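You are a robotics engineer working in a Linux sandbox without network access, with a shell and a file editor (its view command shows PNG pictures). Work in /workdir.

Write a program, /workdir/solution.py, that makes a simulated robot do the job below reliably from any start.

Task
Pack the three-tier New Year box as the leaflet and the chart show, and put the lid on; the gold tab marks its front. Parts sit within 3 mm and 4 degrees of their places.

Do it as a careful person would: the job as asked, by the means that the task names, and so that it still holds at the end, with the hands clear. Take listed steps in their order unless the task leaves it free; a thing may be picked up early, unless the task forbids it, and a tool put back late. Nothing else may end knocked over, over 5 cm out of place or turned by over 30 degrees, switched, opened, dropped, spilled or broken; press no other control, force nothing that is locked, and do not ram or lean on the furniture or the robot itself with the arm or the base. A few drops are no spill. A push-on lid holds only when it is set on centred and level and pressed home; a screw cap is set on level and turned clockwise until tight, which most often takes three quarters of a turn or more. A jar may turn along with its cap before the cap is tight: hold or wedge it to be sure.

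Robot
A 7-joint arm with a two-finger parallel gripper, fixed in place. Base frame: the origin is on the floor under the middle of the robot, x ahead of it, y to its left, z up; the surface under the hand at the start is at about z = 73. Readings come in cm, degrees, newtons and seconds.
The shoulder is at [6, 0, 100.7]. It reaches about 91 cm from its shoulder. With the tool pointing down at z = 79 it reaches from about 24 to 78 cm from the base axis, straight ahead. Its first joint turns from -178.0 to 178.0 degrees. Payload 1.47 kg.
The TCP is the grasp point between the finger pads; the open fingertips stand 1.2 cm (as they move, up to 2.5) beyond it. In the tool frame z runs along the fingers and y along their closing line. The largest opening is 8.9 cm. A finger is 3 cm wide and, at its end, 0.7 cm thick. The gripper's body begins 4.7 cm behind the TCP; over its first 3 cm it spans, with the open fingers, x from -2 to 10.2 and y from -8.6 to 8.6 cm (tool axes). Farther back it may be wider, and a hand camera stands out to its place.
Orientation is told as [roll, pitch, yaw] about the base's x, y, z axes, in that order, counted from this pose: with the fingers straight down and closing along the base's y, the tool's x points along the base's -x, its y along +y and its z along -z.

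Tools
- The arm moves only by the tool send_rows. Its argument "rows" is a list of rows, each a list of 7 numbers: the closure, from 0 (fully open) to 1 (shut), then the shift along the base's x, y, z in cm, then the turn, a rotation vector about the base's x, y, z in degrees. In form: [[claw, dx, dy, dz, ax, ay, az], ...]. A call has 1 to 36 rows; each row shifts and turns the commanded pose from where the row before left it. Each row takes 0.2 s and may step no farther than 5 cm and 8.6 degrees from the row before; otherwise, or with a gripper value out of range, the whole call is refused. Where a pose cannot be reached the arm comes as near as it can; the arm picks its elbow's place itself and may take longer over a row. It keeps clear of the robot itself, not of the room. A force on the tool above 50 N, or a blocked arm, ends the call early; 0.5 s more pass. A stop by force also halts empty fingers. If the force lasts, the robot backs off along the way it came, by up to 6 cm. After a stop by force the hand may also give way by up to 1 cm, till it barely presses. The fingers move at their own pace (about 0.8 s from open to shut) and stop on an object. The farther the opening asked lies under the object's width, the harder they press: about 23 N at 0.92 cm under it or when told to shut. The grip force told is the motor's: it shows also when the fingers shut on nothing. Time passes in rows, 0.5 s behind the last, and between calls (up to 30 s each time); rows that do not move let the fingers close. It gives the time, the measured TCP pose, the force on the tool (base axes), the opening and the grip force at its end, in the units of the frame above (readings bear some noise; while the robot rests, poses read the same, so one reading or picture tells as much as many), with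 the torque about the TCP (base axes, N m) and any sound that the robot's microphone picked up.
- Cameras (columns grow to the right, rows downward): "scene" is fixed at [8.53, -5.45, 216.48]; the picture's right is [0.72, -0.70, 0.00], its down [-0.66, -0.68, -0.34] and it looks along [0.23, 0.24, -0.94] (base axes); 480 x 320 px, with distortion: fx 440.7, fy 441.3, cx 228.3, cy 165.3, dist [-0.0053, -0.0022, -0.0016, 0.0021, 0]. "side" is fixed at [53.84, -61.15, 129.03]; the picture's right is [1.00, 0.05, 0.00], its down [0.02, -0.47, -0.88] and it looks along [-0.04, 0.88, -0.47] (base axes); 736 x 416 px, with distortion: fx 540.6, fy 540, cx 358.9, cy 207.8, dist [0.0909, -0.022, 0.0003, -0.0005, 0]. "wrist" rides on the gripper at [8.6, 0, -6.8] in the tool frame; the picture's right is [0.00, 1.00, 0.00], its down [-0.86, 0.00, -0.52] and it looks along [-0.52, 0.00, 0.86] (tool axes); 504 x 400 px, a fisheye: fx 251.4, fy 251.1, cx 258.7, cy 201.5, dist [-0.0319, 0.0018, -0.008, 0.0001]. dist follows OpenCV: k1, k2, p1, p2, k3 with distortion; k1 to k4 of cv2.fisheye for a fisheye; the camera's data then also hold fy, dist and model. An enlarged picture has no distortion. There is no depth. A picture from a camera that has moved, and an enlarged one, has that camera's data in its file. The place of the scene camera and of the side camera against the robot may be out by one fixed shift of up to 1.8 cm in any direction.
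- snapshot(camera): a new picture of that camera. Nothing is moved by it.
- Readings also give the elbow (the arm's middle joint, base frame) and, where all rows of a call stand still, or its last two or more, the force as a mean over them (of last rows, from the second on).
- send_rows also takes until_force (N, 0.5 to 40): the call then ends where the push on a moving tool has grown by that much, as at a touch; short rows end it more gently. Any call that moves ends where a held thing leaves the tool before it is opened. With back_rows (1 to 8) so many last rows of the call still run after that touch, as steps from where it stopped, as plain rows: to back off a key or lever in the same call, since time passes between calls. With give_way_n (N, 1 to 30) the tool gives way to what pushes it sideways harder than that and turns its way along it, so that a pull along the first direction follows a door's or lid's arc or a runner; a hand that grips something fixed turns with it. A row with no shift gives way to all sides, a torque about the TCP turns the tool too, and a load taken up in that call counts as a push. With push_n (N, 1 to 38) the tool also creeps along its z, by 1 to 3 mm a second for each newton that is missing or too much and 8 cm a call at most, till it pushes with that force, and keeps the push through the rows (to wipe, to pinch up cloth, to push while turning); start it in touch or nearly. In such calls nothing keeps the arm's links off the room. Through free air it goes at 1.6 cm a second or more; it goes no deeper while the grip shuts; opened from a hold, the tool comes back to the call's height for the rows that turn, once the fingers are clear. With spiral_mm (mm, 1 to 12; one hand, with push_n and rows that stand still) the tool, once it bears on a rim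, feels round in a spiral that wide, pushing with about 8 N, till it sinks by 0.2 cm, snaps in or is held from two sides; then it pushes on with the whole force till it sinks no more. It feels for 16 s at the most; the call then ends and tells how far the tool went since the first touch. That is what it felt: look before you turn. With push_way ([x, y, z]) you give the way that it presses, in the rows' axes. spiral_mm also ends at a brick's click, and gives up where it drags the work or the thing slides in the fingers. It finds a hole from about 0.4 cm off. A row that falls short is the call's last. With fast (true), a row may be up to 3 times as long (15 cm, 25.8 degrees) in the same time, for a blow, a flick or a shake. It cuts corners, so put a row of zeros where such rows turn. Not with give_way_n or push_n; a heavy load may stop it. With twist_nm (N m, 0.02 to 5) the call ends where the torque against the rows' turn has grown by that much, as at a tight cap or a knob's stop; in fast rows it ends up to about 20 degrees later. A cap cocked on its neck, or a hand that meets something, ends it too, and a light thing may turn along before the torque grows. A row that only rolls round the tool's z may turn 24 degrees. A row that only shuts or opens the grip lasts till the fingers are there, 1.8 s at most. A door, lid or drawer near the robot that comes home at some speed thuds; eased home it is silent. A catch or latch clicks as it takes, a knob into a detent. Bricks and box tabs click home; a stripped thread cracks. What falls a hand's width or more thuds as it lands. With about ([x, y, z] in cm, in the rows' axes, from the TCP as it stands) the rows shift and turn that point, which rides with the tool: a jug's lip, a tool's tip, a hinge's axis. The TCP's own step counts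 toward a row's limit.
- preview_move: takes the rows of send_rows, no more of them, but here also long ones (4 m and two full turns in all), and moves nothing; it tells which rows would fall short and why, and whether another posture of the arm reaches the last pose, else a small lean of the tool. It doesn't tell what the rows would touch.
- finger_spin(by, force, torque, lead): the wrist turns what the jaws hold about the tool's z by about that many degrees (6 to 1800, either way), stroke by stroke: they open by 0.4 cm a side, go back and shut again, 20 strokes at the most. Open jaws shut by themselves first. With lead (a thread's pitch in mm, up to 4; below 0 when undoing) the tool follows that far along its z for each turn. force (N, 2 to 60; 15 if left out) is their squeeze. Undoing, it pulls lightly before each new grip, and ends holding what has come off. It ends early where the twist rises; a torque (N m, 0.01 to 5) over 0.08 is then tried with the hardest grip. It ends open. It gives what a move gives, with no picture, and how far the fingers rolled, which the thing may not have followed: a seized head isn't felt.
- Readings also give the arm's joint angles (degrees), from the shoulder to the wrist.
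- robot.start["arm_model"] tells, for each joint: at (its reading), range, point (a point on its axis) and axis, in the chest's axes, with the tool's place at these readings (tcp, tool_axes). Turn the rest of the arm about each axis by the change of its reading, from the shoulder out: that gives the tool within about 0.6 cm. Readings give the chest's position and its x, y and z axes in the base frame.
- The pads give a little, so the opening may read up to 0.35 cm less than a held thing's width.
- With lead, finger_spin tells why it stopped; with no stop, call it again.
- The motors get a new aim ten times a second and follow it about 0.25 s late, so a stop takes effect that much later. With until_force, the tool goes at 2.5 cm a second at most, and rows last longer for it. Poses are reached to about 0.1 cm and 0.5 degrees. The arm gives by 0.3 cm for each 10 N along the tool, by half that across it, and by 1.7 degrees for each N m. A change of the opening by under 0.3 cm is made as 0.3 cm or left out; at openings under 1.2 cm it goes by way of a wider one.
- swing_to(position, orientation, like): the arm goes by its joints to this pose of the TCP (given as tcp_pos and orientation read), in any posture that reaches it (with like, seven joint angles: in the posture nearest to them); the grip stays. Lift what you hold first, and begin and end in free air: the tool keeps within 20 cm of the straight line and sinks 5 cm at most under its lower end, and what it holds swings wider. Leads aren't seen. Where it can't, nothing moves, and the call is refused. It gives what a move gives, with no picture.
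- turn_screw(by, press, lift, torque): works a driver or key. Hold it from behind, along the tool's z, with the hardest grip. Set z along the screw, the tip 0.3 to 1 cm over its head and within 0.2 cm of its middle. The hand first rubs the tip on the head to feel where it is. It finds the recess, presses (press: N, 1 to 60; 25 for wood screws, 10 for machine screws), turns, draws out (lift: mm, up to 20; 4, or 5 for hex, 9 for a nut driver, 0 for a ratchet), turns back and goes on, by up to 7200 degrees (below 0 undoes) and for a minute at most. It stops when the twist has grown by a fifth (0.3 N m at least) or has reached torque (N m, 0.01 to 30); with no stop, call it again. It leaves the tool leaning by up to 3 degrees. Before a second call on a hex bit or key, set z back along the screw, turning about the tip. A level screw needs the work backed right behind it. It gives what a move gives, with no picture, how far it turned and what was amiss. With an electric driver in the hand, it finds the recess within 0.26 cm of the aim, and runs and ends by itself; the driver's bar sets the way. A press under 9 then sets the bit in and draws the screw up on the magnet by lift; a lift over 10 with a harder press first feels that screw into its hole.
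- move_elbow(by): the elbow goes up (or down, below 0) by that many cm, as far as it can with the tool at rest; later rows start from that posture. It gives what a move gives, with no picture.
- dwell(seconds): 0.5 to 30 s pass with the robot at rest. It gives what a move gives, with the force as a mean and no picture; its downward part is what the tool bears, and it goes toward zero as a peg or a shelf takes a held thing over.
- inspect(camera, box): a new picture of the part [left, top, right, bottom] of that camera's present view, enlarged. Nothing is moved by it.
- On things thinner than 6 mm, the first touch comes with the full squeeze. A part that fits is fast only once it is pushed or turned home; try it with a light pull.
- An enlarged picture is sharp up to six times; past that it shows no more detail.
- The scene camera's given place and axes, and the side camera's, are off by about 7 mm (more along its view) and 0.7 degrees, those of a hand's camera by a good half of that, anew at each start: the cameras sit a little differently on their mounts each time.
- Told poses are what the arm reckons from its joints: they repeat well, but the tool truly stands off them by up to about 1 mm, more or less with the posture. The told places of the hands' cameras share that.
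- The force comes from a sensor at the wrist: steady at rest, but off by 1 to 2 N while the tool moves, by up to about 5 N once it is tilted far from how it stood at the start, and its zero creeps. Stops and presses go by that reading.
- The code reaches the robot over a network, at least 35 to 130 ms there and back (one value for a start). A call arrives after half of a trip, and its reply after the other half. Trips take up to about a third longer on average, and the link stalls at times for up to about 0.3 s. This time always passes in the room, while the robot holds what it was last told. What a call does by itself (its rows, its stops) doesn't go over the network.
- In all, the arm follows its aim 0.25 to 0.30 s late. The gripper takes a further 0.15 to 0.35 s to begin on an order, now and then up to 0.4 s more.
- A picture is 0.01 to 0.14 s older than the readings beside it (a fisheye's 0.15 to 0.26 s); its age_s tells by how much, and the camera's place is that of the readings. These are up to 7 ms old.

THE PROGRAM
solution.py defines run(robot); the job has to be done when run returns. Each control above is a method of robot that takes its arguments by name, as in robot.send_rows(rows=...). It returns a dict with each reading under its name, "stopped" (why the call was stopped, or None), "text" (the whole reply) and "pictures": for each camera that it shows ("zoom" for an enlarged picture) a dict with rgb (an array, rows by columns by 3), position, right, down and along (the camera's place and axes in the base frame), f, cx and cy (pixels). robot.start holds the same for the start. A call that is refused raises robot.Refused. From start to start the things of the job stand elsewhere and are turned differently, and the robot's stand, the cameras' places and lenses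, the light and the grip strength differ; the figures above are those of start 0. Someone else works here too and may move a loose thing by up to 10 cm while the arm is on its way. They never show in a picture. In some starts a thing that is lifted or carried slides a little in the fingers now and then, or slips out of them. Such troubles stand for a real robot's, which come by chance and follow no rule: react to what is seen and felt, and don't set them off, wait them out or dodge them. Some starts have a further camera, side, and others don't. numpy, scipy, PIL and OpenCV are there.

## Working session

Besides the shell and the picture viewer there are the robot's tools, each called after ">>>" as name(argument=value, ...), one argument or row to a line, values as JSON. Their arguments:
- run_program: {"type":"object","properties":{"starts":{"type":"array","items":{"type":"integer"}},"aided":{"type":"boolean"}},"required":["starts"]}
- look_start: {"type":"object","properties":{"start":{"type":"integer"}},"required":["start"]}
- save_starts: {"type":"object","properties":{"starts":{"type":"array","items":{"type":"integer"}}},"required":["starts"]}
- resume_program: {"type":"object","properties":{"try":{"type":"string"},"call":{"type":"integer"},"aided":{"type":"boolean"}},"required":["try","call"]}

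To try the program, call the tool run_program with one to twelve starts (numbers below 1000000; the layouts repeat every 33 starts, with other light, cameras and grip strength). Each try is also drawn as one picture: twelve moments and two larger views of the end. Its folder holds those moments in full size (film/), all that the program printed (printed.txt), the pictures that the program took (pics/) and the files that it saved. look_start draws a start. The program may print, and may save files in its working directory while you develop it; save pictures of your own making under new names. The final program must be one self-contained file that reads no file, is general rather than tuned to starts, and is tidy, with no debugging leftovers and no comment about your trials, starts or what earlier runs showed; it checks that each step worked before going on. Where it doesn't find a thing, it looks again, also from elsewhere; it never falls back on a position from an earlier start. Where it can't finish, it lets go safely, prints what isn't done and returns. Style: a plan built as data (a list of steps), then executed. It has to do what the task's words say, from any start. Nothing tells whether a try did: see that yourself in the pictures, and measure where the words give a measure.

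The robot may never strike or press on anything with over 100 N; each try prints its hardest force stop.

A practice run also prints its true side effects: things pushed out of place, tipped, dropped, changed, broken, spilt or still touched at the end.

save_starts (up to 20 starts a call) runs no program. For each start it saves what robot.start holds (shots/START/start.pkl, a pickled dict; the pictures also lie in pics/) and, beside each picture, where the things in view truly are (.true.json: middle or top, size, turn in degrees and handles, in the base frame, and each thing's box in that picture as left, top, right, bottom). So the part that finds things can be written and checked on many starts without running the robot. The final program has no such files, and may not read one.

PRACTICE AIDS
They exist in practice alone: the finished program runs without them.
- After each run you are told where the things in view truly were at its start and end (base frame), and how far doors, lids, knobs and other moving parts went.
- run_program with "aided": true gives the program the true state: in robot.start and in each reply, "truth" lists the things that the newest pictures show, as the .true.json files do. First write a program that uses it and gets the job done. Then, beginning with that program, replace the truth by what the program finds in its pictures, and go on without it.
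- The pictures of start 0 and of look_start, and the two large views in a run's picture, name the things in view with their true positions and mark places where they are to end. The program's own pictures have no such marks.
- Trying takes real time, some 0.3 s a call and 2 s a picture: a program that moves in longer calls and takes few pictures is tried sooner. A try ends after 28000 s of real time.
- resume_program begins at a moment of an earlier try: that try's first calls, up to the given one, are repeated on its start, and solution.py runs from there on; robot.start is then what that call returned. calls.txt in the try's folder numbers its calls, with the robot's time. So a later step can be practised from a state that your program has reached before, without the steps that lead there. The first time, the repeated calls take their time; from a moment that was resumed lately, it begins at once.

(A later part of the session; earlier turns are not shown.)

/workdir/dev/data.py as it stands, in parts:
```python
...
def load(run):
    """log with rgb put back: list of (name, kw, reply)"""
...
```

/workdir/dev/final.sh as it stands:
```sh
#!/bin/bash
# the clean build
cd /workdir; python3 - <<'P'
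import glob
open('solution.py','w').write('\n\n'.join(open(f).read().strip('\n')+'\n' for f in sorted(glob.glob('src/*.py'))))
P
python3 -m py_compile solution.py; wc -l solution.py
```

>>> run_program(
  starts=[168,169,170,171,172,173,174,175],
  aided=false,
)

```text
start 168: the program ran to its end; ended at 2310 s after 841 calls; force stops 0; side effects: feast salmon roe on the floor; picture: runs/048_start168/film.png
truly, at the start (base frame, cm): footed bottom tier middle [56.5, 2.2, 76.5], turned -94.0 degrees; lacquer tier middle [47.3, 21.0, 75.9], turned -90.0 degrees; lacquer tier middle [66.3, 22.1, 75.9], turned -88.0 degrees; lacquer lid middle [67.0, 41.8, 74.6], turned -97.0 degrees; long divider middle [54.4, 37.9, 75.6], turned -94.0 degrees; long divider middle [51.4, 38.1, 75.6], turned -94.0 degrees; long divider middle [48.4, 38.4, 75.6], turned -94.0 degrees; long divider middle [45.4, 38.6, 75.6], turned -94.0 degrees; long divider middle [42.4, 38.8, 75.6], turned -94.0 degrees; short divider middle [39.5, 39.2, 75.6], turned -94.0 degrees; taro cup middle [57.6, -53.8, 74.8], turned -161.0 degrees; carrot cup middle [40.2, -9.1, 74.8], turned 60.0 degrees; lotus root cup middle [53.9, -33.2, 75.8], turned 126.0 degrees; kelp roll cup middle [68.5, -23.6, 75.8], turned 64.0 degrees; black bean cup middle [57.4, -12.3, 75.8], turned -77.0 degrees; chestnut cup middle [74.3, 10.2, 74.8], turned 92.0 degrees
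truly, at the end (base frame, cm): footed bottom tier middle [56.5, 2.3, 76.5], turned -94.0 degrees; lacquer tier middle [57.0, 2.3, 82.3], turned 176.0 degrees; lacquer tier middle [66.3, 22.1, 75.9], turned -88.0 degrees; lacquer lid middle [67.0, 41.8, 74.6], turned -97.0 degrees; long divider middle [56.9, 2.3, 76.9], turned -94.0 degrees; long divider middle [51.4, 38.1, 75.6], turned -94.0 degrees; long divider middle [57.0, 2.3, 82.1], turned -94.0 degrees; long divider middle [57.0, 2.3, 76.9], turned 176.0 degrees; long divider middle [56.9, 2.4, 82.1], turned 176.0 degrees; short divider middle [39.5, 39.3, 75.6], turned -94.0 degrees; taro cup middle [60.9, 5.8, 76.9], turned -78.0 degrees; carrot cup middle [60.4, -1.7, 76.9], turned 117.0 degrees; lotus root cup middle [53.5, 6.4, 76.9], turned -163.0 degrees; kelp roll cup middle [53.0, -1.1, 76.9], turned 121.0 degrees; black bean cup middle [61.1, 5.9, 82.1], turned -110.0 degrees; chestnut cup middle [60.6, -1.5, 82.1], turned 178.0 degrees
done: find the parts
done: bottom tier: divider from left to right
done: bottom tier: divider from front to back
done: bottom tier: taro
done: bottom tier: carrot
done: bottom tier: lotus root
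done: bottom tier: kelp roll
done: bottom tier: check
done: make room round the box
done: middle tier on
done: middle tier: divider from left to right
done: middle tier: divider from front to back
done: middle tier: black beans
done: middle tier: chestnuts
done: middle tier: green beans
salmon roe: the salmon roe slipped out of the fingers
Stopped: not found: salmon roe. Not done: middle tier: salmon roe; middle tier: check; top tier on; top tier: divider from left to right; top tier: short divider in the front half; top tier: prawns; top tier: fish cake; top tier: egg roll; top tier: check; lid on

start 169: the program ran to its end; ended at 1350 s after 649 calls; force stops 0; side effects: none; picture: runs/048_start169/film.png
truly, at the start (base frame, cm): footed bottom tier middle [55.0, 5.7, 76.5], turned -88.0 degrees; lacquer tier middle [40.9, 25.7, 75.9], turned -5.0 degrees; lacquer tier middle [62.7, 25.5, 75.9], turned -11.0 degrees; lacquer lid middle [62.9, 48.9, 74.6], turned -84.0 degrees; long divider middle [49.9, 43.4, 75.6], turned -88.0 degrees; long divider middle [46.9, 43.3, 75.6], turned -88.0 degrees; long divider middle [43.9, 43.2, 75.6], turned -88.0 degrees; long divider middle [40.9, 43.1, 75.6], turned -88.0 degrees; long divider middle [37.9, 43.0, 75.6], turned -88.0 degrees; short divider middle [34.9, 43.1, 75.6], turned -88.0 degrees; taro cup middle [63.1, -33.9, 75.8], turned -42.0 degrees; carrot cup middle [38.9, 0.0, 74.8], turned -22.0 degrees; lotus root cup middle [51.2, -16.0, 75.8], turned 82.0 degrees; kelp roll cup middle [35.3, -34.4, 74.8], turned -100.0 degrees; black bean cup middle [51.1, -7.7, 75.8], turned -6.0 degrees; chestnut cup middle [69.7, 4.6, 74.8], turned 109.0 degrees
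truly, at the end (base frame, cm): footed bottom tier middle [55.0, 5.7, 76.5], turned -88.0 degrees; lacquer tier middle [55.4, 5.8, 82.3], turned 2.0 degrees; lacquer tier middle [55.4, 5.9, 87.5], turned 2.0 degrees; lacquer lid middle [55.4, 6.0, 91.4], turned -88.0 degrees; long divider middle [55.4, 5.8, 76.9], turned -88.0 degrees; long divider middle [55.4, 5.9, 87.3], turned -88.0 degrees; long divider middle [55.4, 5.8, 82.1], turned -88.0 degrees; long divider middle [55.4, 5.8, 76.9], turned -178.0 degrees; long divider middle [55.5, 5.9, 82.1], turned -178.0 degrees; short divider middle [52.2, 5.8, 87.3], turned 2.0 degrees; taro cup middle [59.1, 9.8, 76.9], turned 36.0 degrees; carrot cup middle [59.3, 2.2, 76.9], turned 25.0 degrees; lotus root cup middle [51.7, 9.4, 76.9], turned 144.0 degrees; kelp roll cup middle [51.9, 1.9, 76.9], turned -8.0 degrees; black bean cup middle [59.1, 9.7, 82.1], turned 103.0 degrees; chestnut cup middle [59.4, 2.3, 82.1], turned 150.0 degrees
done: find the parts
done: bottom tier: divider from left to right
done: bottom tier: divider from front to back
done: bottom tier: taro
done: bottom tier: carrot
done: bottom tier: lotus root
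done: bottom tier: kelp roll
done: bottom tier: check
done: make room round the box
done: middle tier on
done: middle tier: divider from left to right
done: middle tier: divider from front to back
done: middle tier: black beans
done: middle tier: chestnuts
green bean: the green bean slipped out of the fingers
done: middle tier: green beans
done: middle tier: salmon roe
done: middle tier: check
done: top tier on
done: top tier: divider from left to right
done: top tier: short divider in the front half
done: top tier: prawns
fish cake: the fish cake slipped out of the fingers
done: top tier: fish cake
done: top tier: egg roll
done: top tier: check
done: lid on

start 170: the program ran to its end; ended at 1051 s after 513 calls; force stops 0; side effects: none; picture: runs/048_start170/film.png
truly, at the start (base frame, cm): footed bottom tier middle [50.9, 1.8, 76.5], turned -84.0 degrees; lacquer tier middle [42.3, 21.0, 75.9], turned -90.0 degrees; lacquer tier middle [60.7, 21.1, 75.9], turned -88.0 degrees; lacquer lid middle [60.4, 39.4, 74.6], turned -90.0 degrees; long divider middle [49.0, 39.6, 75.6], turned -84.0 degrees; long divider middle [46.0, 39.3, 75.6], turned -84.0 degrees; long divider middle [43.0, 39.0, 75.6], turned -84.0 degrees; long divider middle [40.1, 38.6, 75.6], turned -84.0 degrees; long divider middle [37.1, 38.3, 75.6], turned -84.0 degrees; short divider middle [34.1, 38.2, 75.6], turned -84.0 degrees; taro cup middle [57.9, -39.8, 75.8], turned -110.0 degrees; carrot cup middle [64.3, -15.3, 75.8], turned 78.0 degrees; lotus root cup middle [38.3, -43.6, 75.4], turned -41.0 degrees; kelp roll cup middle [70.4, -22.3, 74.8], turned 177.0 degrees; black bean cup middle [56.0, -18.3, 75.8], turned -149.0 degrees; chestnut cup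 middle [70.3, -1.8, 74.8], turned -176.0 degrees
truly, at the end (base frame, cm): footed bottom tier middle [50.9, 1.7, 76.5], turned -84.0 degrees; lacquer tier middle [51.3, 1.7, 82.3], turned -175.0 degrees; lacquer tier middle [51.2, 1.6, 87.5], turned -85.0 degrees; lacquer lid middle [51.2, 1.7, 91.4], turned -85.0 degrees; long divider middle [51.3, 1.9, 76.9], turned 96.0 degrees; long divider middle [51.3, 1.6, 87.3], turned 96.0 degrees; long divider middle [51.4, 1.7, 82.1], turned 95.0 degrees; long divider middle [51.2, 1.8, 76.9], turned -174.0 degrees; long divider middle [51.4, 1.8, 82.1], turned -175.0 degrees; short divider middle [48.1, 1.3, 87.3], turned 6.0 degrees; taro cup middle [54.7, 6.0, 76.9], turned -15.0 degrees; carrot cup middle [55.4, -1.8, 76.9], turned 54.0 degrees; lotus root cup middle [47.3, 5.2, 76.9], turned 13.0 degrees; kelp roll cup middle [48.0, -2.4, 76.9], turned -162.0 degrees; black bean cup middle [54.8, 5.8, 82.1], turned -83.0 degrees; chestnut cup middle [55.4, -1.8, 82.1], turned 144.0 degrees
done: find the parts
done: bottom tier: divider from left to right
done: bottom tier: divider from front to back
done: bottom tier: taro
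done: bottom tier: carrot
done: bottom tier: lotus root
done: bottom tier: kelp roll
done: bottom tier: check
done: make room round the box
done: middle tier on
done: middle tier: divider from left to right
done: middle tier: divider from front to back
done: middle tier: black beans
done: middle tier: chestnuts
done: middle tier: green beans
done: middle tier: salmon roe
done: middle tier: check
done: top tier on
done: top tier: divider from left to right
done: top tier: short divider in the front half
done: top tier: prawns
done: top tier: fish cake
done: top tier: egg roll
done: top tier: check
done: lid on

start 171: the program ran to its end; ended at 1446 s after 701 calls; force stops 0; side effects: none; picture: runs/048_start171/film.png
truly, at the start (base frame, cm): footed bottom tier middle [41.1, 34.4, 76.5], turned -144.0 degrees; lacquer tier middle [16.7, 42.8, 75.9], turned -49.0 degrees; lacquer tier middle [31.8, 55.0, 75.9], turned -51.0 degrees; lacquer lid middle [17.6, 69.0, 74.6], turned -51.0 degrees; long divider middle [8.0, 61.5, 75.6], turned -50.0 degrees; long divider middle [5.7, 59.6, 75.6], turned -50.0 degrees; long divider middle [3.4, 57.7, 75.6], turned -50.0 degrees; long divider middle [1.1, 55.7, 75.6], turned -50.0 degrees; long divider middle [-1.1, 53.8, 75.6], turned -50.0 degrees; short divider middle [-3.6, 52.0, 75.6], turned -50.0 degrees; taro cup middle [63.5, 5.7, 75.8], turned 21.0 degrees; carrot cup middle [57.8, 40.1, 74.8], turned -177.0 degrees; lotus root cup middle [73.8, 13.2, 75.8], turned -41.0 degrees; kelp roll cup middle [84.1, 7.2, 74.8], turned -58.0 degrees; black bean cup middle [72.2, 31.1, 74.8], turned -142.0 degrees; chestnut cup middle [50.3, 46.3, 74.8], turned -27.0 degrees
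truly, at the end (base frame, cm): footed bottom tier middle [37.5, 29.5, 76.5], turned -140.0 degrees; lacquer tier middle [37.8, 29.3, 82.3], turned -50.0 degrees; lacquer tier middle [37.8, 29.5, 87.5], turned -50.0 degrees; lacquer lid middle [37.8, 29.5, 91.4], turned -50.0 degrees; long divider middle [37.8, 29.2, 76.9], turned -140.0 degrees; long divider middle [37.7, 29.4, 87.3], turned -140.0 degrees; long divider middle [37.8, 29.4, 82.1], turned -140.0 degrees; long divider middle [37.8, 29.2, 76.9], turned -50.0 degrees; long divider middle [37.7, 29.4, 82.1], turned -50.0 degrees; short divider middle [35.7, 31.9, 87.3], turned -50.0 degrees; taro cup middle [43.1, 28.8, 76.9], turned 106.0 degrees; carrot cup middle [37.3, 24.0, 76.9], turned -122.0 degrees; lotus root cup middle [38.2, 34.6, 76.9], turned 29.0 degrees; kelp roll cup middle [32.6, 29.7, 76.9], turned 12.0 degrees; black bean cup middle [43.1, 29.0, 82.1], turned -102.0 degrees; green bean cup middle [38.3, 34.7, 82.1], turned -43.0 degrees
done: find the parts
done: bottom tier: divider from left to right
done: bottom tier: divider from front to back
done: bottom tier: taro
done: bottom tier: carrot
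done: bottom tier: lotus root
done: bottom tier: kelp roll
done: bottom tier: check
done: make room round the box
done: middle tier on
done: middle tier: divider from left to right
done: middle tier: divider from front to back
done: middle tier: black beans
done: middle tier: chestnuts
done: middle tier: green beans
done: middle tier: salmon roe
done: middle tier: check
done: top tier on
done: top tier: divider from left to right
done: top tier: short divider in the front half
done: top tier: prawns
fish cake: the fish cake slipped out of the fingers
fish cake: the fingers met something beside the fish cake
done: top tier: fish cake
done: top tier: egg roll
done: top tier: check
done: lid on

start 172: the program ran to its end; ended at 1315 s after 627 calls; force stops 0; side effects: none; picture: runs/048_start172/film.png
truly, at the start (base frame, cm): footed bottom tier middle [37.7, 15.5, 76.5], turned 105.0 degrees; lacquer tier middle [36.2, 37.8, 75.9], turned -91.0 degrees; lacquer tier middle [55.8, 36.0, 75.9], turned -90.0 degrees; lacquer lid middle [58.1, 54.8, 74.6], turned 91.0 degrees; long divider middle [45.8, 55.1, 75.6], turned -91.0 degrees; long divider middle [42.8, 55.2, 75.6], turned -91.0 degrees; long divider middle [39.8, 55.2, 75.6], turned -91.0 degrees; long divider middle [36.8, 55.3, 75.6], turned -91.0 degrees; long divider middle [33.8, 55.4, 75.6], turned -91.0 degrees; short divider middle [30.8, 55.6, 75.6], turned -91.0 degrees; taro cup middle [47.9, -39.5, 74.8], turned 83.0 degrees; carrot cup middle [61.6, -12.5, 75.4], turned -67.0 degrees; lotus root cup middle [46.1, -26.5, 75.8], turned 8.0 degrees; kelp roll cup middle [62.7, 0.9, 74.8], turned 178.0 degrees; black bean cup middle [35.7, -8.0, 75.8], turned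 -38.0 degrees; chestnut cup middle [57.9, 12.5, 74.8], turned 165.0 degrees
truly, at the end (base frame, cm): footed bottom tier middle [37.7, 15.5, 76.5], turned 105.0 degrees; lacquer tier middle [37.4, 15.6, 87.5], turned -165.0 degrees; lacquer tier middle [37.4, 15.5, 82.3], turned -75.0 degrees; lacquer lid middle [37.5, 15.6, 91.4], turned 15.0 degrees; long divider middle [37.3, 15.4, 76.9], turned -75.0 degrees; long divider middle [37.4, 15.6, 87.3], turned -75.0 degrees; long divider middle [37.3, 15.6, 82.1], turned -76.0 degrees; long divider middle [37.4, 15.5, 76.9], turned -165.0 degrees; long divider middle [37.4, 15.5, 82.1], turned -165.0 degrees; short divider middle [40.5, 16.4, 87.3], turned -166.0 degrees; taro cup middle [34.7, 10.9, 76.9], turned -173.0 degrees; carrot cup middle [32.8, 18.2, 76.9], turned -21.0 degrees; lotus root cup middle [42.0, 12.9, 76.9], turned 98.0 degrees; kelp roll cup middle [40.0, 20.1, 76.9], turned -150.0 degrees; black bean cup middle [34.8, 11.0, 82.1], turned 36.0 degrees; chestnut cup middle [32.8, 18.3, 82.1], turned -150.0 degrees
done: find the parts
done: bottom tier: divider from left to right
done: bottom tier: divider from front to back
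done: bottom tier: taro
done: bottom tier: carrot
done: bottom tier: lotus root
kelp roll: the kelp roll slipped out of the fingers
done: bottom tier: kelp roll
done: bottom tier: check
done: make room round the box
done: middle tier on
done: middle tier: divider from left to right
done: middle tier: divider from front to back
done: middle tier: black beans
done: middle tier: chestnuts
done: middle tier: green beans
done: middle tier: salmon roe
done: middle tier: check
top tier: the top tier slipped out of the fingers
done: top tier on
done: top tier: divider from left to right
done: top tier: short divider in the front half
done: top tier: prawns
done: top tier: fish cake
done: top tier: egg roll
done: top tier: check
done: lid on

start 173: the program ran to its end; ended at 1077 s after 529 calls; force stops 0; side effects: none; picture: runs/048_start173/film.png
truly, at the start (base frame, cm): footed bottom tier middle [46.4, 32.2, 76.5], turned -49.0 degrees; lacquer tier middle [20.4, 36.9, 75.9], turned -49.0 degrees; lacquer tier middle [34.7, 48.7, 75.9], turned -130.0 degrees; lacquer lid middle [23.4, 67.1, 74.6], turned 37.0 degrees; long divider middle [13.1, 58.9, 75.6], turned -45.0 degrees; long divider middle [11.0, 56.8, 75.6], turned -45.0 degrees; long divider middle [8.8, 54.7, 75.6], turned -45.0 degrees; long divider middle [6.7, 52.6, 75.6], turned -45.0 degrees; long divider middle [4.6, 50.5, 75.6], turned -45.0 degrees; short divider middle [2.3, 48.5, 75.6], turned -45.0 degrees; taro cup middle [89.3, 5.0, 74.8], turned -91.0 degrees; carrot cup middle [72.1, 14.5, 75.8], turned -45.0 degrees; lotus root cup middle [29.8, 26.8, 74.8], turned 133.0 degrees; kelp roll cup middle [51.5, -2.2, 74.8], turned -178.0 degrees; black bean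 cup middle [51.0, 10.7, 75.8], turned 31.0 degrees; chestnut cup middle [67.4, 5.6, 75.8], turned -107.0 degrees
truly, at the end (base frame, cm): footed bottom tier middle [46.4, 32.2, 76.5], turned -49.0 degrees; lacquer tier middle [46.8, 32.4, 82.3], turned -49.0 degrees; lacquer tier middle [46.8, 32.3, 87.5], turned -139.0 degrees; lacquer lid middle [46.8, 32.3, 91.4], turned 41.0 degrees; long divider middle [46.8, 32.4, 76.9], turned 131.0 degrees; long divider middle [46.8, 32.3, 87.3], turned 131.0 degrees; long divider middle [46.8, 32.4, 82.1], turned 131.0 degrees; long divider middle [46.7, 32.4, 76.9], turned -139.0 degrees; long divider middle [46.9, 32.4, 82.1], turned -139.0 degrees; short divider middle [44.3, 30.1, 87.3], turned 41.0 degrees; taro cup middle [47.2, 37.8, 76.9], turned -5.0 degrees; carrot cup middle [52.2, 32.1, 76.9], turned -65.0 degrees; lotus root cup middle [41.5, 32.9, 76.9], turned 114.0 degrees; kelp roll cup middle [46.5, 27.2, 76.9], turned 178.0 degrees; black bean cup middle [47.2, 37.7, 82.1], turned 102.0 degrees; chestnut cup middle [52.3, 31.9, 82.1], turned -111.0 degrees
done: find the parts
done: bottom tier: divider from left to right
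done: bottom tier: divider from front to back
done: bottom tier: taro
done: bottom tier: carrot
done: bottom tier: lotus root
done: bottom tier: kelp roll
done: bottom tier: check
done: make room round the box
done: middle tier on
done: middle tier: divider from left to right
done: middle tier: divider from front to back
done: middle tier: black beans
done: middle tier: chestnuts
done: middle tier: green beans
done: middle tier: salmon roe
done: middle tier: check
done: top tier on
done: top tier: divider from left to right
done: top tier: short divider in the front half
done: top tier: prawns
done: top tier: fish cake
done: top tier: egg roll
done: top tier: check
done: lid on

start 174: the program ran to its end; ended at 1008 s after 506 calls; force stops 0; side effects: none; picture: runs/048_start174/film.png
truly, at the start (base frame, cm): footed bottom tier middle [49.7, 0.8, 76.5], turned -175.0 degrees; lacquer tier middle [35.9, 22.6, 75.9], turned -92.0 degrees; lacquer tier middle [55.0, 21.2, 75.9], turned -88.0 degrees; lacquer lid middle [57.3, 39.2, 74.6], turned -86.0 degrees; long divider middle [43.8, 41.2, 75.6], turned -86.0 degrees; long divider middle [40.8, 41.0, 75.6], turned -86.0 degrees; long divider middle [37.8, 40.8, 75.6], turned -86.0 degrees; long divider middle [34.8, 40.6, 75.6], turned -86.0 degrees; long divider middle [31.8, 40.3, 75.6], turned -86.0 degrees; short divider middle [28.8, 40.3, 75.6], turned -86.0 degrees; taro cup middle [29.7, -28.8, 74.8], turned -135.0 degrees; carrot cup middle [64.6, -7.6, 74.8], turned -92.0 degrees; lotus root cup middle [33.8, -2.9, 74.8], turned 34.0 degrees; kelp roll cup middle [58.6, -22.0, 75.8], turned 70.0 degrees; black bean cup middle [30.1, -12.6, 74.8], turned -8.0 degrees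; chestnut cup middle [47.1, -32.8, 75.8], turned 33.0 degrees
truly, at the end (base frame, cm): footed bottom tier middle [49.8, 0.7, 76.5], turned -175.0 degrees; lacquer tier middle [49.9, 0.3, 82.3], turned -85.0 degrees; lacquer tier middle [49.9, 0.4, 87.5], turned -85.0 degrees; lacquer lid middle [50.0, 0.3, 91.4], turned -85.0 degrees; long divider middle [49.9, 0.3, 76.9], turned -175.0 degrees; long divider middle [50.0, 0.3, 87.3], turned -175.0 degrees; long divider middle [49.9, 0.2, 82.1], turned -175.0 degrees; long divider middle [49.8, 0.3, 76.9], turned 95.0 degrees; long divider middle [49.9, 0.3, 82.1], turned 95.0 degrees; short divider middle [49.7, 3.5, 87.3], turned -85.0 degrees; taro cup middle [54.0, -3.1, 76.9], turned -130.0 degrees; carrot cup middle [46.6, -4.0, 76.9], turned -162.0 degrees; lotus root cup middle [53.3, 4.4, 76.9], turned 84.0 degrees; kelp roll cup middle [45.8, 3.7, 76.9], turned 150.0 degrees; black bean cup middle [54.0, -3.2, 82.1], turned -18.0 degrees; chestnut cup middle [46.6, -3.9, 82.1], turned 38.0 degrees
done: find the parts
done: bottom tier: divider from left to right
done: bottom tier: divider from front to back
done: bottom tier: taro
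done: bottom tier: carrot
done: bottom tier: lotus root
done: bottom tier: kelp roll
done: bottom tier: check
done: make room round the box
done: middle tier on
done: middle tier: divider from left to right
done: middle tier: divider from front to back
done: middle tier: black beans
done: middle tier: chestnuts
done: middle tier: green beans
done: middle tier: salmon roe
done: middle tier: check
done: top tier on
done: top tier: divider from left to right
done: top tier: short divider in the front half
done: top tier: prawns
done: top tier: fish cake
done: top tier: egg roll
done: top tier: check
done: lid on

start 175: the program ran to its end; ended at 1142 s after 554 calls; force stops 0; side effects: none; picture: runs/048_start175/film.png
truly, at the start (base frame, cm): footed bottom tier middle [42.0, 37.8, 76.5], turned -44.0 degrees; lacquer tier middle [21.0, 47.5, 75.9], turned -46.0 degrees; lacquer tier middle [36.8, 59.8, 75.9], turned -53.0 degrees; lacquer lid middle [23.2, 74.9, 74.6], turned -51.0 degrees; long divider middle [12.7, 64.0, 75.6], turned -42.0 degrees; long divider middle [10.6, 61.8, 75.6], turned -42.0 degrees; long divider middle [8.6, 59.6, 75.6], turned -42.0 degrees; long divider middle [6.6, 57.4, 75.6], turned -42.0 degrees; long divider middle [4.6, 55.1, 75.6], turned -42.0 degrees; short divider middle [2.4, 53.0, 75.6], turned -42.0 degrees; taro cup middle [60.3, 43.5, 74.8], turned 123.0 degrees; carrot cup middle [36.8, 21.1, 74.8], turned -89.0 degrees; lotus root cup middle [49.7, 51.8, 74.8], turned -167.0 degrees; kelp roll cup middle [83.9, 5.5, 74.8], turned -16.0 degrees; black bean cup middle [69.3, -2.7, 75.3], turned 2.0 degrees; chestnut cup middle [51.4, 4.4, 74.8], turned -178.0 degrees
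truly, at the end (base frame, cm): footed bottom tier middle [42.0, 37.8, 76.5], turned -44.0 degrees; lacquer tier middle [42.2, 38.2, 82.3], turned -44.0 degrees; lacquer tier middle [42.2, 38.2, 87.5], turned -134.0 degrees; lacquer lid middle [42.2, 38.3, 91.4], turned -44.0 degrees; long divider middle [42.3, 38.1, 76.9], turned -44.0 degrees; long divider middle [42.2, 38.2, 87.3], turned -44.0 degrees; long divider middle [42.2, 38.2, 82.1], turned -44.0 degrees; long divider middle [42.3, 38.1, 76.9], turned -134.0 degrees; long divider middle [42.3, 38.2, 82.1], turned -135.0 degrees; short divider middle [40.0, 36.0, 87.3], turned 45.0 degrees; taro cup middle [42.2, 43.5, 76.9], turned 169.0 degrees; carrot cup middle [47.8, 38.2, 76.9], turned -137.0 degrees; kelp roll cup middle [42.4, 32.8, 76.9], turned -15.0 degrees; black bean cup middle [42.2, 43.6, 82.1], turned 135.0 degrees; chestnut cup middle [47.7, 38.3, 82.1], turned -178.0 degrees; green bean cup middle [36.9, 38.3, 82.1], turned -174.0 degrees
done: find the parts
done: bottom tier: divider from left to right
done: bottom tier: divider from front to back
done: bottom tier: taro
carrot: the carrot is not where it was
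done: bottom tier: carrot
done: bottom tier: lotus root
done: bottom tier: kelp roll
done: bottom tier: check
done: make room round the box
done: middle tier on
done: middle tier: divider from left to right
second crossing divider: the second crossing divider slipped out of the fingers
done: middle tier: divider from front to back
done: middle tier: black beans
done: middle tier: chestnuts
done: middle tier: green beans
done: middle tier: salmon roe
done: middle tier: check
done: top tier on
done: top tier: divider from left to right
done: top tier: short divider in the front half
done: top tier: prawns
done: top tier: fish cake
done: top tier: egg roll
done: top tier: check
done: lid on
```

```bash
cd /workdir; ls runs/048_start168/film; python3 - <<'P'
import glob,json,os
fs=sorted((int(os.path.basename(f).split('_')[0]),f) for f in glob.glob('/workdir/runs/048_start168/pics/*.json'))
for k,f in fs:
    if 330<k<420:
        j=json.load(open(f)); print(k,f.split('_')[-1][:4],[round(x) for x in j['position']],end='; ')
P
```

```text
00_0s.png
01_55s.png
02_112s.png
03_184s.png
04_308s.png
05_482s.png
06_772s.png
07_968s.png
08_1203s.png
09_1531s.png
10_1933s.png
11_2310s.png
333 zoom [60, -33, 95]; 335 zoom [59, -46, 91]; 337 zoom [40, 32, 90]; 338 wris [40, 32, 90]; 343 wris [65, 9, 94]; 353 wris [62, 3, 101]; 355 zoom [49, 46, 90]; 360 wris [57, 9, 98]; 372 wris [63, 3, 101]; 373 zoom [63, 3, 101]; 375 zoom [43, 45, 90]; 381 wris [63, 2, 98]; 391 wris [62, 3, 101]; 392 zoom [62, 3, 101]; 394 zoom [47, 7, 94]; 396 zoom [35, 7, 90]; 398 zoom [35, 7, 88]; 404 wris [67, 12, 97]; 410 wris [66, 6, 101]; 411 zoom [66, 6, 101]; 413 zoom [80, 16, 94]; 415 zoom [80, 4, 90]; 417 zoom [80, 4, 88]; 
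```

View /workdir/runs/048_start168/film.png

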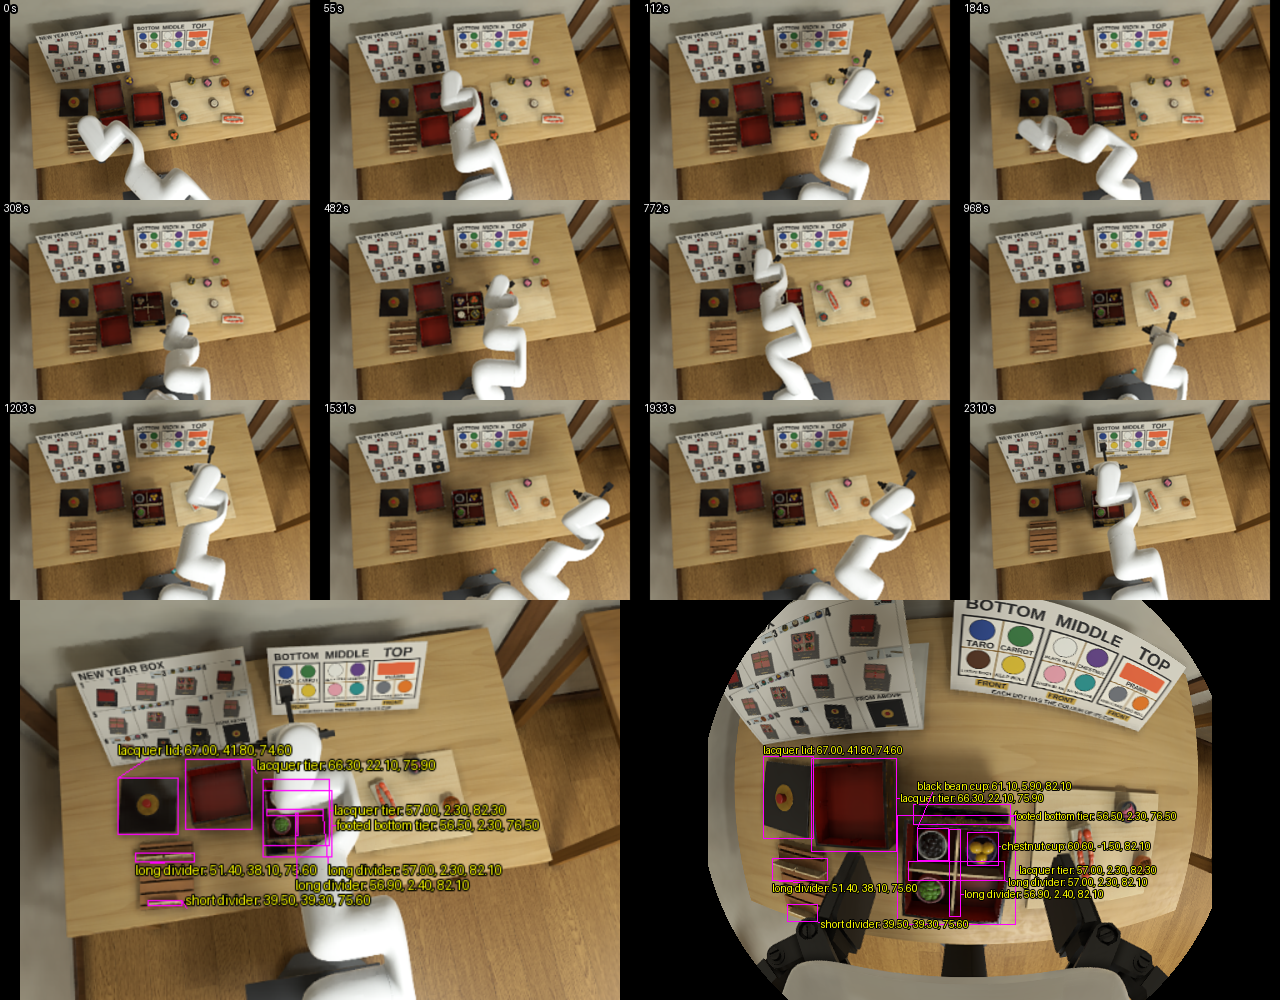

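```bash
cd /workdir; wc -l solution.py; cp solution.py /tmp/sol_before.py; bash dev/final.sh; cmp solution.py /tmp/sol_before.py && echo same; ls runs | tail -12
```

```text
2286 solution.py
2286 solution.py
same
046_start153
047_start153
047_start165
047_start167
048_start168
048_start169
048_start170
048_start171
048_start172
048_start173
048_start174
048_start175
```

>>> run_program(
  starts=[23,24,25,26,27],
  aided=false,
)

```text
start 23: the program ran to its end; ended at 965 s after 463 calls; force stops 0; side effects: none; picture: runs/049_start23/film.png
truly, at the start (base frame, cm): footed bottom tier middle [54.2, -0.4, 76.5], turned -92.0 degrees; lacquer tier middle [40.0, 21.7, 75.9], turned -90.0 degrees; lacquer tier middle [65.9, 20.4, 75.9], turned -84.0 degrees; lacquer lid middle [64.6, 41.6, 74.6], turned 2.0 degrees; long divider middle [51.2, 38.3, 75.6], turned -113.0 degrees; long divider middle [48.5, 39.4, 75.6], turned -113.0 degrees; long divider middle [45.7, 40.6, 75.6], turned -113.0 degrees; long divider middle [43.0, 41.8, 75.6], turned -113.0 degrees; long divider middle [40.2, 42.9, 75.6], turned -113.0 degrees; short divider middle [37.5, 44.3, 75.6], turned -113.0 degrees; taro cup middle [60.5, -17.5, 75.8], turned 108.0 degrees; carrot cup middle [69.6, -49.2, 74.8], turned 2.0 degrees; lotus root cup middle [45.5, -24.8, 75.8], turned -27.0 degrees; kelp roll cup middle [71.8, -7.9, 74.8], turned -79.0 degrees; black bean cup middle [37.6, -1.9, 74.8], turned 111.0 degrees; chestnut cup middle [54.9, -40.9, 75.8], turned -52.0 degrees
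truly, at the end (base frame, cm): footed bottom tier middle [54.2, -0.4, 76.5], turned -92.0 degrees; lacquer tier middle [54.7, -0.4, 82.3], turned -92.0 degrees; lacquer tier middle [54.7, -0.3, 87.5], turned -92.0 degrees; lacquer lid middle [64.6, 41.6, 74.6], turned 2.0 degrees; long divider middle [54.6, -0.4, 76.9], turned -92.0 degrees; long divider middle [54.8, -0.4, 87.3], turned -92.0 degrees; long divider middle [54.7, -0.4, 82.1], turned -92.0 degrees; long divider middle [54.7, -0.4, 76.9], turned 178.0 degrees; long divider middle [54.7, -0.3, 82.1], turned 178.0 degrees; short divider middle [37.5, 44.3, 75.6], turned -113.0 degrees; taro cup middle [58.6, 3.2, 76.9], turned 166.0 degrees; carrot cup middle [58.3, -4.4, 76.9], turned 0.0 degrees; lotus root cup middle [51.1, 3.5, 76.9], turned 56.0 degrees; kelp roll cup middle [50.8, -4.0, 76.9], turned -66.0 degrees; black bean cup middle [58.7, 3.3, 82.1], turned -147.0 degrees; chestnut cup middle [58.2, -4.4, 82.1], turned -54.0 degrees
done: find the parts
done: bottom tier: divider from left to right
done: bottom tier: divider from front to back
done: bottom tier: taro
done: bottom tier: carrot
done: bottom tier: lotus root
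kelp roll: the kelp roll is not where it was
done: bottom tier: kelp roll
done: bottom tier: check
done: make room round the box
done: middle tier on
done: middle tier: divider from left to right
done: middle tier: divider from front to back
done: middle tier: black beans
done: middle tier: chestnuts
done: middle tier: green beans
done: middle tier: salmon roe
done: middle tier: check
done: top tier on
done: top tier: divider from left to right
short divider: there is no way to grip the short divider
short divider: there is no way to grip the short divider
short divider: there is no way to grip the short divider
short divider: there is no way to grip the short divider
Stopped: there is no way to grip the short divider. Not done: top tier: short divider in the front half; top tier: prawns; top tier: fish cake; top tier: egg roll; top tier: check; lid on

start 24: the program ran to its end; ended at 1345 s after 645 calls; force stops 0; side effects: none; picture: runs/049_start24/film.png
truly, at the start (base frame, cm): footed bottom tier middle [44.1, -9.6, 76.5], turned 84.0 degrees; lacquer tier middle [35.5, 13.7, 75.9], turned -89.0 degrees; lacquer tier middle [55.9, 11.0, 75.9], turned -96.0 degrees; lacquer lid middle [57.3, 31.1, 74.6], turned -88.0 degrees; long divider middle [43.9, 31.2, 75.6], turned -87.0 degrees; long divider middle [40.9, 31.1, 75.6], turned -87.0 degrees; long divider middle [37.9, 30.9, 75.6], turned -87.0 degrees; long divider middle [34.9, 30.8, 75.6], turned -87.0 degrees; long divider middle [31.9, 30.7, 75.6], turned -87.0 degrees; short divider middle [28.9, 30.7, 75.6], turned -87.0 degrees; taro cup middle [51.6, -58.4, 74.8], turned 153.0 degrees; carrot cup middle [30.2, -43.5, 74.8], turned 153.0 degrees; lotus root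 cup middle [46.4, -33.4, 75.8], turned -130.0 degrees; kelp roll cup middle [63.2, -60.0, 74.8], turned 122.0 degrees; black bean cup middle [60.0, -5.4, 74.8], turned -22.0 degrees; chestnut cup middle [29.0, -23.1, 74.8], turned -104.0 degrees
truly, at the end (base frame, cm): footed bottom tier middle [44.1, -9.6, 76.5], turned 84.0 degrees; lacquer tier middle [43.8, -9.5, 82.3], turned -96.0 degrees; lacquer tier middle [43.9, -9.4, 87.5], turned -96.0 degrees; lacquer lid middle [43.9, -9.5, 91.4], turned -96.0 degrees; long divider middle [43.7, -9.6, 76.9], turned -97.0 degrees; long divider middle [43.9, -9.4, 87.3], turned 84.0 degrees; long divider middle [43.8, -9.5, 82.1], turned 84.0 degrees; long divider middle [43.7, -9.6, 76.9], turned 174.0 degrees; long divider middle [43.8, -9.5, 82.1], turned 174.0 degrees; short divider middle [47.1, -9.8, 87.3], turned 174.0 degrees; taro cup middle [39.7, -13.0, 76.9], turned 162.0 degrees; carrot cup middle [40.5, -5.6, 76.9], turned 162.0 degrees; lotus root cup middle [47.0, -13.7, 76.9], turned -136.0 degrees; kelp roll cup middle [47.9, -6.3, 76.9], turned 101.0 degrees; black bean cup middle [39.8, -12.9, 82.1], turned -73.0 degrees; chestnut cup middle [40.5, -5.4, 82.1], turned -81.0 degrees
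done: find the parts
first lower divider: the first lower divider slipped out of the fingers
done: bottom tier: divider from left to right
done: bottom tier: divider from front to back
done: bottom tier: taro
done: bottom tier: carrot
done: bottom tier: lotus root
done: bottom tier: kelp roll
done: bottom tier: check
done: make room round the box
done: middle tier on
done: middle tier: divider from left to right
done: middle tier: divider from front to back
done: middle tier: black beans
done: middle tier: chestnuts
done: middle tier: green beans
done: middle tier: salmon roe
done: middle tier: check
done: top tier on
done: top tier: divider from left to right
short divider: the short divider does not go in
done: top tier: short divider in the front half
done: top tier: prawns
done: top tier: fish cake
done: top tier: egg roll
done: top tier: check
done: lid on

start 25: the program ran to its end; ended at 1141 s after 549 calls; force stops 0; side effects: none; picture: runs/049_start25/film.png
truly, at the start (base frame, cm): footed bottom tier middle [57.9, 2.2, 76.5], turned -91.0 degrees; lacquer tier middle [47.0, 21.3, 75.9], turned -94.0 degrees; lacquer tier middle [65.8, 21.0, 75.9], turned -90.0 degrees; lacquer lid middle [66.7, 38.5, 74.6], turned -92.0 degrees; long divider middle [53.4, 43.2, 75.6], turned -91.0 degrees; long divider middle [50.4, 43.2, 75.6], turned -91.0 degrees; long divider middle [47.4, 43.3, 75.6], turned -91.0 degrees; long divider middle [44.4, 43.3, 75.6], turned -91.0 degrees; long divider middle [41.4, 43.4, 75.6], turned -91.0 degrees; short divider middle [38.4, 43.7, 75.6], turned -91.0 degrees; taro cup middle [57.5, -37.0, 75.8], turned 32.0 degrees; carrot cup middle [43.0, -45.4, 74.8], turned -173.0 degrees; lotus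 root cup middle [56.7, -24.0, 75.8], turned 150.0 degrees; kelp roll cup middle [64.9, -43.7, 75.8], turned 22.0 degrees; black bean cup middle [74.0, -15.6, 74.8], turned -105.0 degrees; chestnut cup middle [39.8, 5.9, 74.8], turned 73.0 degrees
truly, at the end (base frame, cm): footed bottom tier middle [58.0, 2.3, 76.5], turned -91.0 degrees; lacquer tier middle [58.3, 2.4, 87.5], turned -91.0 degrees; lacquer tier middle [58.4, 2.3, 82.3], turned -91.0 degrees; lacquer lid middle [58.3, 2.4, 91.4], turned -91.0 degrees; long divider middle [58.4, 2.2, 76.9], turned -91.0 degrees; long divider middle [58.3, 2.4, 87.3], turned -91.0 degrees; long divider middle [58.4, 2.3, 82.1], turned -91.0 degrees; long divider middle [58.4, 2.3, 76.9], turned 179.0 degrees; long divider middle [58.4, 2.3, 82.1], turned 179.0 degrees; short divider middle [55.2, 2.4, 87.3], turned -1.0 degrees; taro cup middle [62.3, 6.0, 76.9], turned 105.0 degrees; carrot cup middle [62.1, -1.7, 76.9], turned -174.0 degrees; lotus root cup middle [54.7, 6.1, 76.9], turned -136.0 degrees; kelp roll cup middle [54.6, -1.6, 76.9], turned 7.0 degrees; black bean cup middle [62.2, 6.0, 82.1], turned -16.0 degrees; chestnut cup middle [62.0, -1.5, 82.1], turned 73.0 degrees
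done: find the parts
done: bottom tier: divider from left to right
done: bottom tier: divider from front to back
done: bottom tier: taro
done: bottom tier: carrot
done: bottom tier: lotus root
done: bottom tier: kelp roll
done: bottom tier: check
done: make room round the box
done: middle tier on
done: middle tier: divider from left to right
done: middle tier: divider from front to back
done: middle tier: black beans
done: middle tier: chestnuts
done: middle tier: green beans
done: middle tier: salmon roe
done: middle tier: check
done: top tier on
done: top tier: divider from left to right
done: top tier: short divider in the front half
done: top tier: prawns
done: top tier: fish cake
done: top tier: egg roll
done: top tier: check
done: lid on

start 26: the program ran to its end; ended at 1071 s after 532 calls; force stops 0; side effects: none; picture: runs/049_start26/film.png
truly, at the start (base frame, cm): footed bottom tier middle [39.6, 41.4, 76.5], turned -51.0 degrees; lacquer tier middle [15.7, 47.0, 75.9], turned -138.0 degrees; lacquer tier middle [30.8, 61.2, 75.9], turned -54.0 degrees; lacquer lid middle [19.2, 81.0, 74.6], turned 122.0 degrees; long divider middle [9.7, 67.8, 75.6], turned -45.0 degrees; long divider middle [7.6, 65.7, 75.6], turned -45.0 degrees; long divider middle [5.4, 63.5, 75.6], turned -45.0 degrees; long divider middle [3.3, 61.4, 75.6], turned -45.0 degrees; long divider middle [1.2, 59.3, 75.6], turned -45.0 degrees; short divider middle [-1.1, 57.3, 75.6], turned -45.0 degrees; taro cup middle [55.2, 28.8, 75.8], turned -129.0 degrees; carrot cup middle [71.5, 34.6, 74.8], turned -63.0 degrees; lotus root cup middle [76.7, 28.6, 74.8], turned 44.0 degrees; kelp roll cup middle [78.7, 13.4, 75.8], turned 50.0 degrees; black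 bean cup middle [37.9, 22.4, 74.8], turned -146.0 degrees; chestnut cup middle [27.1, 27.6, 74.8], turned 44.0 degrees
truly, at the end (base frame, cm): footed bottom tier middle [39.6, 41.4, 76.5], turned -51.0 degrees; lacquer tier middle [39.8, 41.7, 87.5], turned -141.0 degrees; lacquer tier middle [39.9, 41.7, 82.3], turned -51.0 degrees; lacquer lid middle [19.2, 81.0, 74.6], turned 122.0 degrees; long divider middle [40.0, 41.7, 76.9], turned -51.0 degrees; long divider middle [39.9, 41.7, 87.3], turned -51.0 degrees; long divider middle [39.9, 41.7, 82.1], turned -51.0 degrees; long divider middle [40.0, 41.7, 76.9], turned -141.0 degrees; long divider middle [39.9, 41.7, 82.1], turned -142.0 degrees; short divider middle [37.3, 39.8, 87.3], turned 38.0 degrees; taro cup middle [40.5, 47.0, 76.9], turned -121.0 degrees; carrot cup middle [45.2, 41.2, 76.9], turned -10.0 degrees; lotus root cup middle [34.7, 42.4, 76.9], turned 98.0 degrees; kelp roll cup middle [39.4, 36.5, 76.9], turned 103.0 degrees; black bean cup middle [40.5, 47.0, 82.1], turned -34.0 degrees; chestnut cup middle [45.1, 41.2, 82.1], turned 38.0 degrees
done: find the parts
done: bottom tier: divider from left to right
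done: bottom tier: divider from front to back
done: bottom tier: taro
done: bottom tier: carrot
done: bottom tier: lotus root
done: bottom tier: kelp roll
done: bottom tier: check
done: make room round the box
done: middle tier on
done: middle tier: divider from left to right
done: middle tier: divider from front to back
done: middle tier: black beans
done: middle tier: chestnuts
done: middle tier: green beans
done: middle tier: salmon roe
done: middle tier: check
done: top tier on
done: top tier: divider from left to right
done: top tier: short divider in the front half
done: top tier: prawns
done: top tier: fish cake
done: top tier: egg roll
done: top tier: check
lid: there is no way to grip the lid
lid: there is no way to grip the lid
lid: there is no way to grip the lid
lid: there is no way to grip the lid
Stopped: there is no way to grip the lid. Not done: lid on

start 27: the program ran to its end; ended at 1020 s after 509 calls; force stops 0; side effects: none; picture: runs/049_start27/film.png
truly, at the start (base frame, cm): footed bottom tier middle [47.7, 1.3, 76.5], turned -86.0 degrees; lacquer tier middle [36.3, 22.6, 75.9], turned -93.0 degrees; lacquer tier middle [60.3, 22.4, 75.9], turned -87.0 degrees; lacquer lid middle [58.6, 47.4, 74.6], turned 74.0 degrees; long divider middle [44.7, 40.6, 75.6], turned -92.0 degrees; long divider middle [41.7, 40.7, 75.6], turned -92.0 degrees; long divider middle [38.7, 40.8, 75.6], turned -92.0 degrees; long divider middle [35.7, 40.9, 75.6], turned -92.0 degrees; long divider middle [32.7, 41.0, 75.6], turned -92.0 degrees; short divider middle [29.8, 41.3, 75.6], turned -92.0 degrees; taro cup middle [53.9, -19.4, 75.8], turned -80.0 degrees; carrot cup middle [30.2, -26.9, 74.8], turned 26.0 degrees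; lotus root cup middle [33.7, -43.6, 75.4], turned -79.0 degrees; kelp roll cup middle [62.0, -21.2, 75.3], turned -157.0 degrees; black bean cup middle [38.0, -32.9, 75.8], turned -123.0 degrees; chestnut cup middle [64.8, -30.5, 74.8], turned -168.0 degrees
truly, at the end (base frame, cm): footed bottom tier middle [47.7, 1.2, 76.5], turned -86.0 degrees; lacquer tier middle [48.1, 1.3, 87.5], turned -176.0 degrees; lacquer tier middle [48.1, 1.3, 82.3], turned -86.0 degrees; lacquer lid middle [48.1, 1.3, 91.4], turned 4.0 degrees; long divider middle [48.1, 1.3, 76.9], turned 94.0 degrees; long divider middle [48.1, 1.2, 87.3], turned 94.0 degrees; long divider middle [48.2, 1.4, 82.1], turned 94.0 degrees; long divider middle [48.1, 1.3, 76.9], turned -176.0 degrees; long divider middle [48.2, 1.3, 82.1], turned -176.0 degrees; short divider middle [44.8, 1.1, 87.3], turned 3.0 degrees; taro cup middle [51.7, 5.4, 76.9], turned -16.0 degrees; carrot cup middle [52.2, -2.4, 76.9], turned 30.0 degrees; lotus root cup middle [44.2, 4.8, 76.9], turned -30.0 degrees; kelp roll cup middle [44.7, -2.8, 76.9], turned 161.0 degrees; black bean cup middle [51.7, 5.4, 82.1], turned -29.0 degrees; chestnut cup middle [52.2, -2.2, 82.1], turned -149.0 degrees
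done: find the parts
done: bottom tier: divider from left to right
done: bottom tier: divider from front to back
done: bottom tier: taro
done: bottom tier: carrot
done: bottom tier: lotus root
done: bottom tier: kelp roll
done: bottom tier: check
done: make room round the box
done: middle tier on
done: middle tier: divider from left to right
done: middle tier: divider from front to back
done: middle tier: black beans
done: middle tier: chestnuts
done: middle tier: green beans
done: middle tier: salmon roe
done: middle tier: check
done: top tier on
done: top tier: divider from left to right
done: top tier: short divider in the front half
done: top tier: prawns
done: top tier: fish cake
done: top tier: egg roll
done: top tier: check
done: lid on
```

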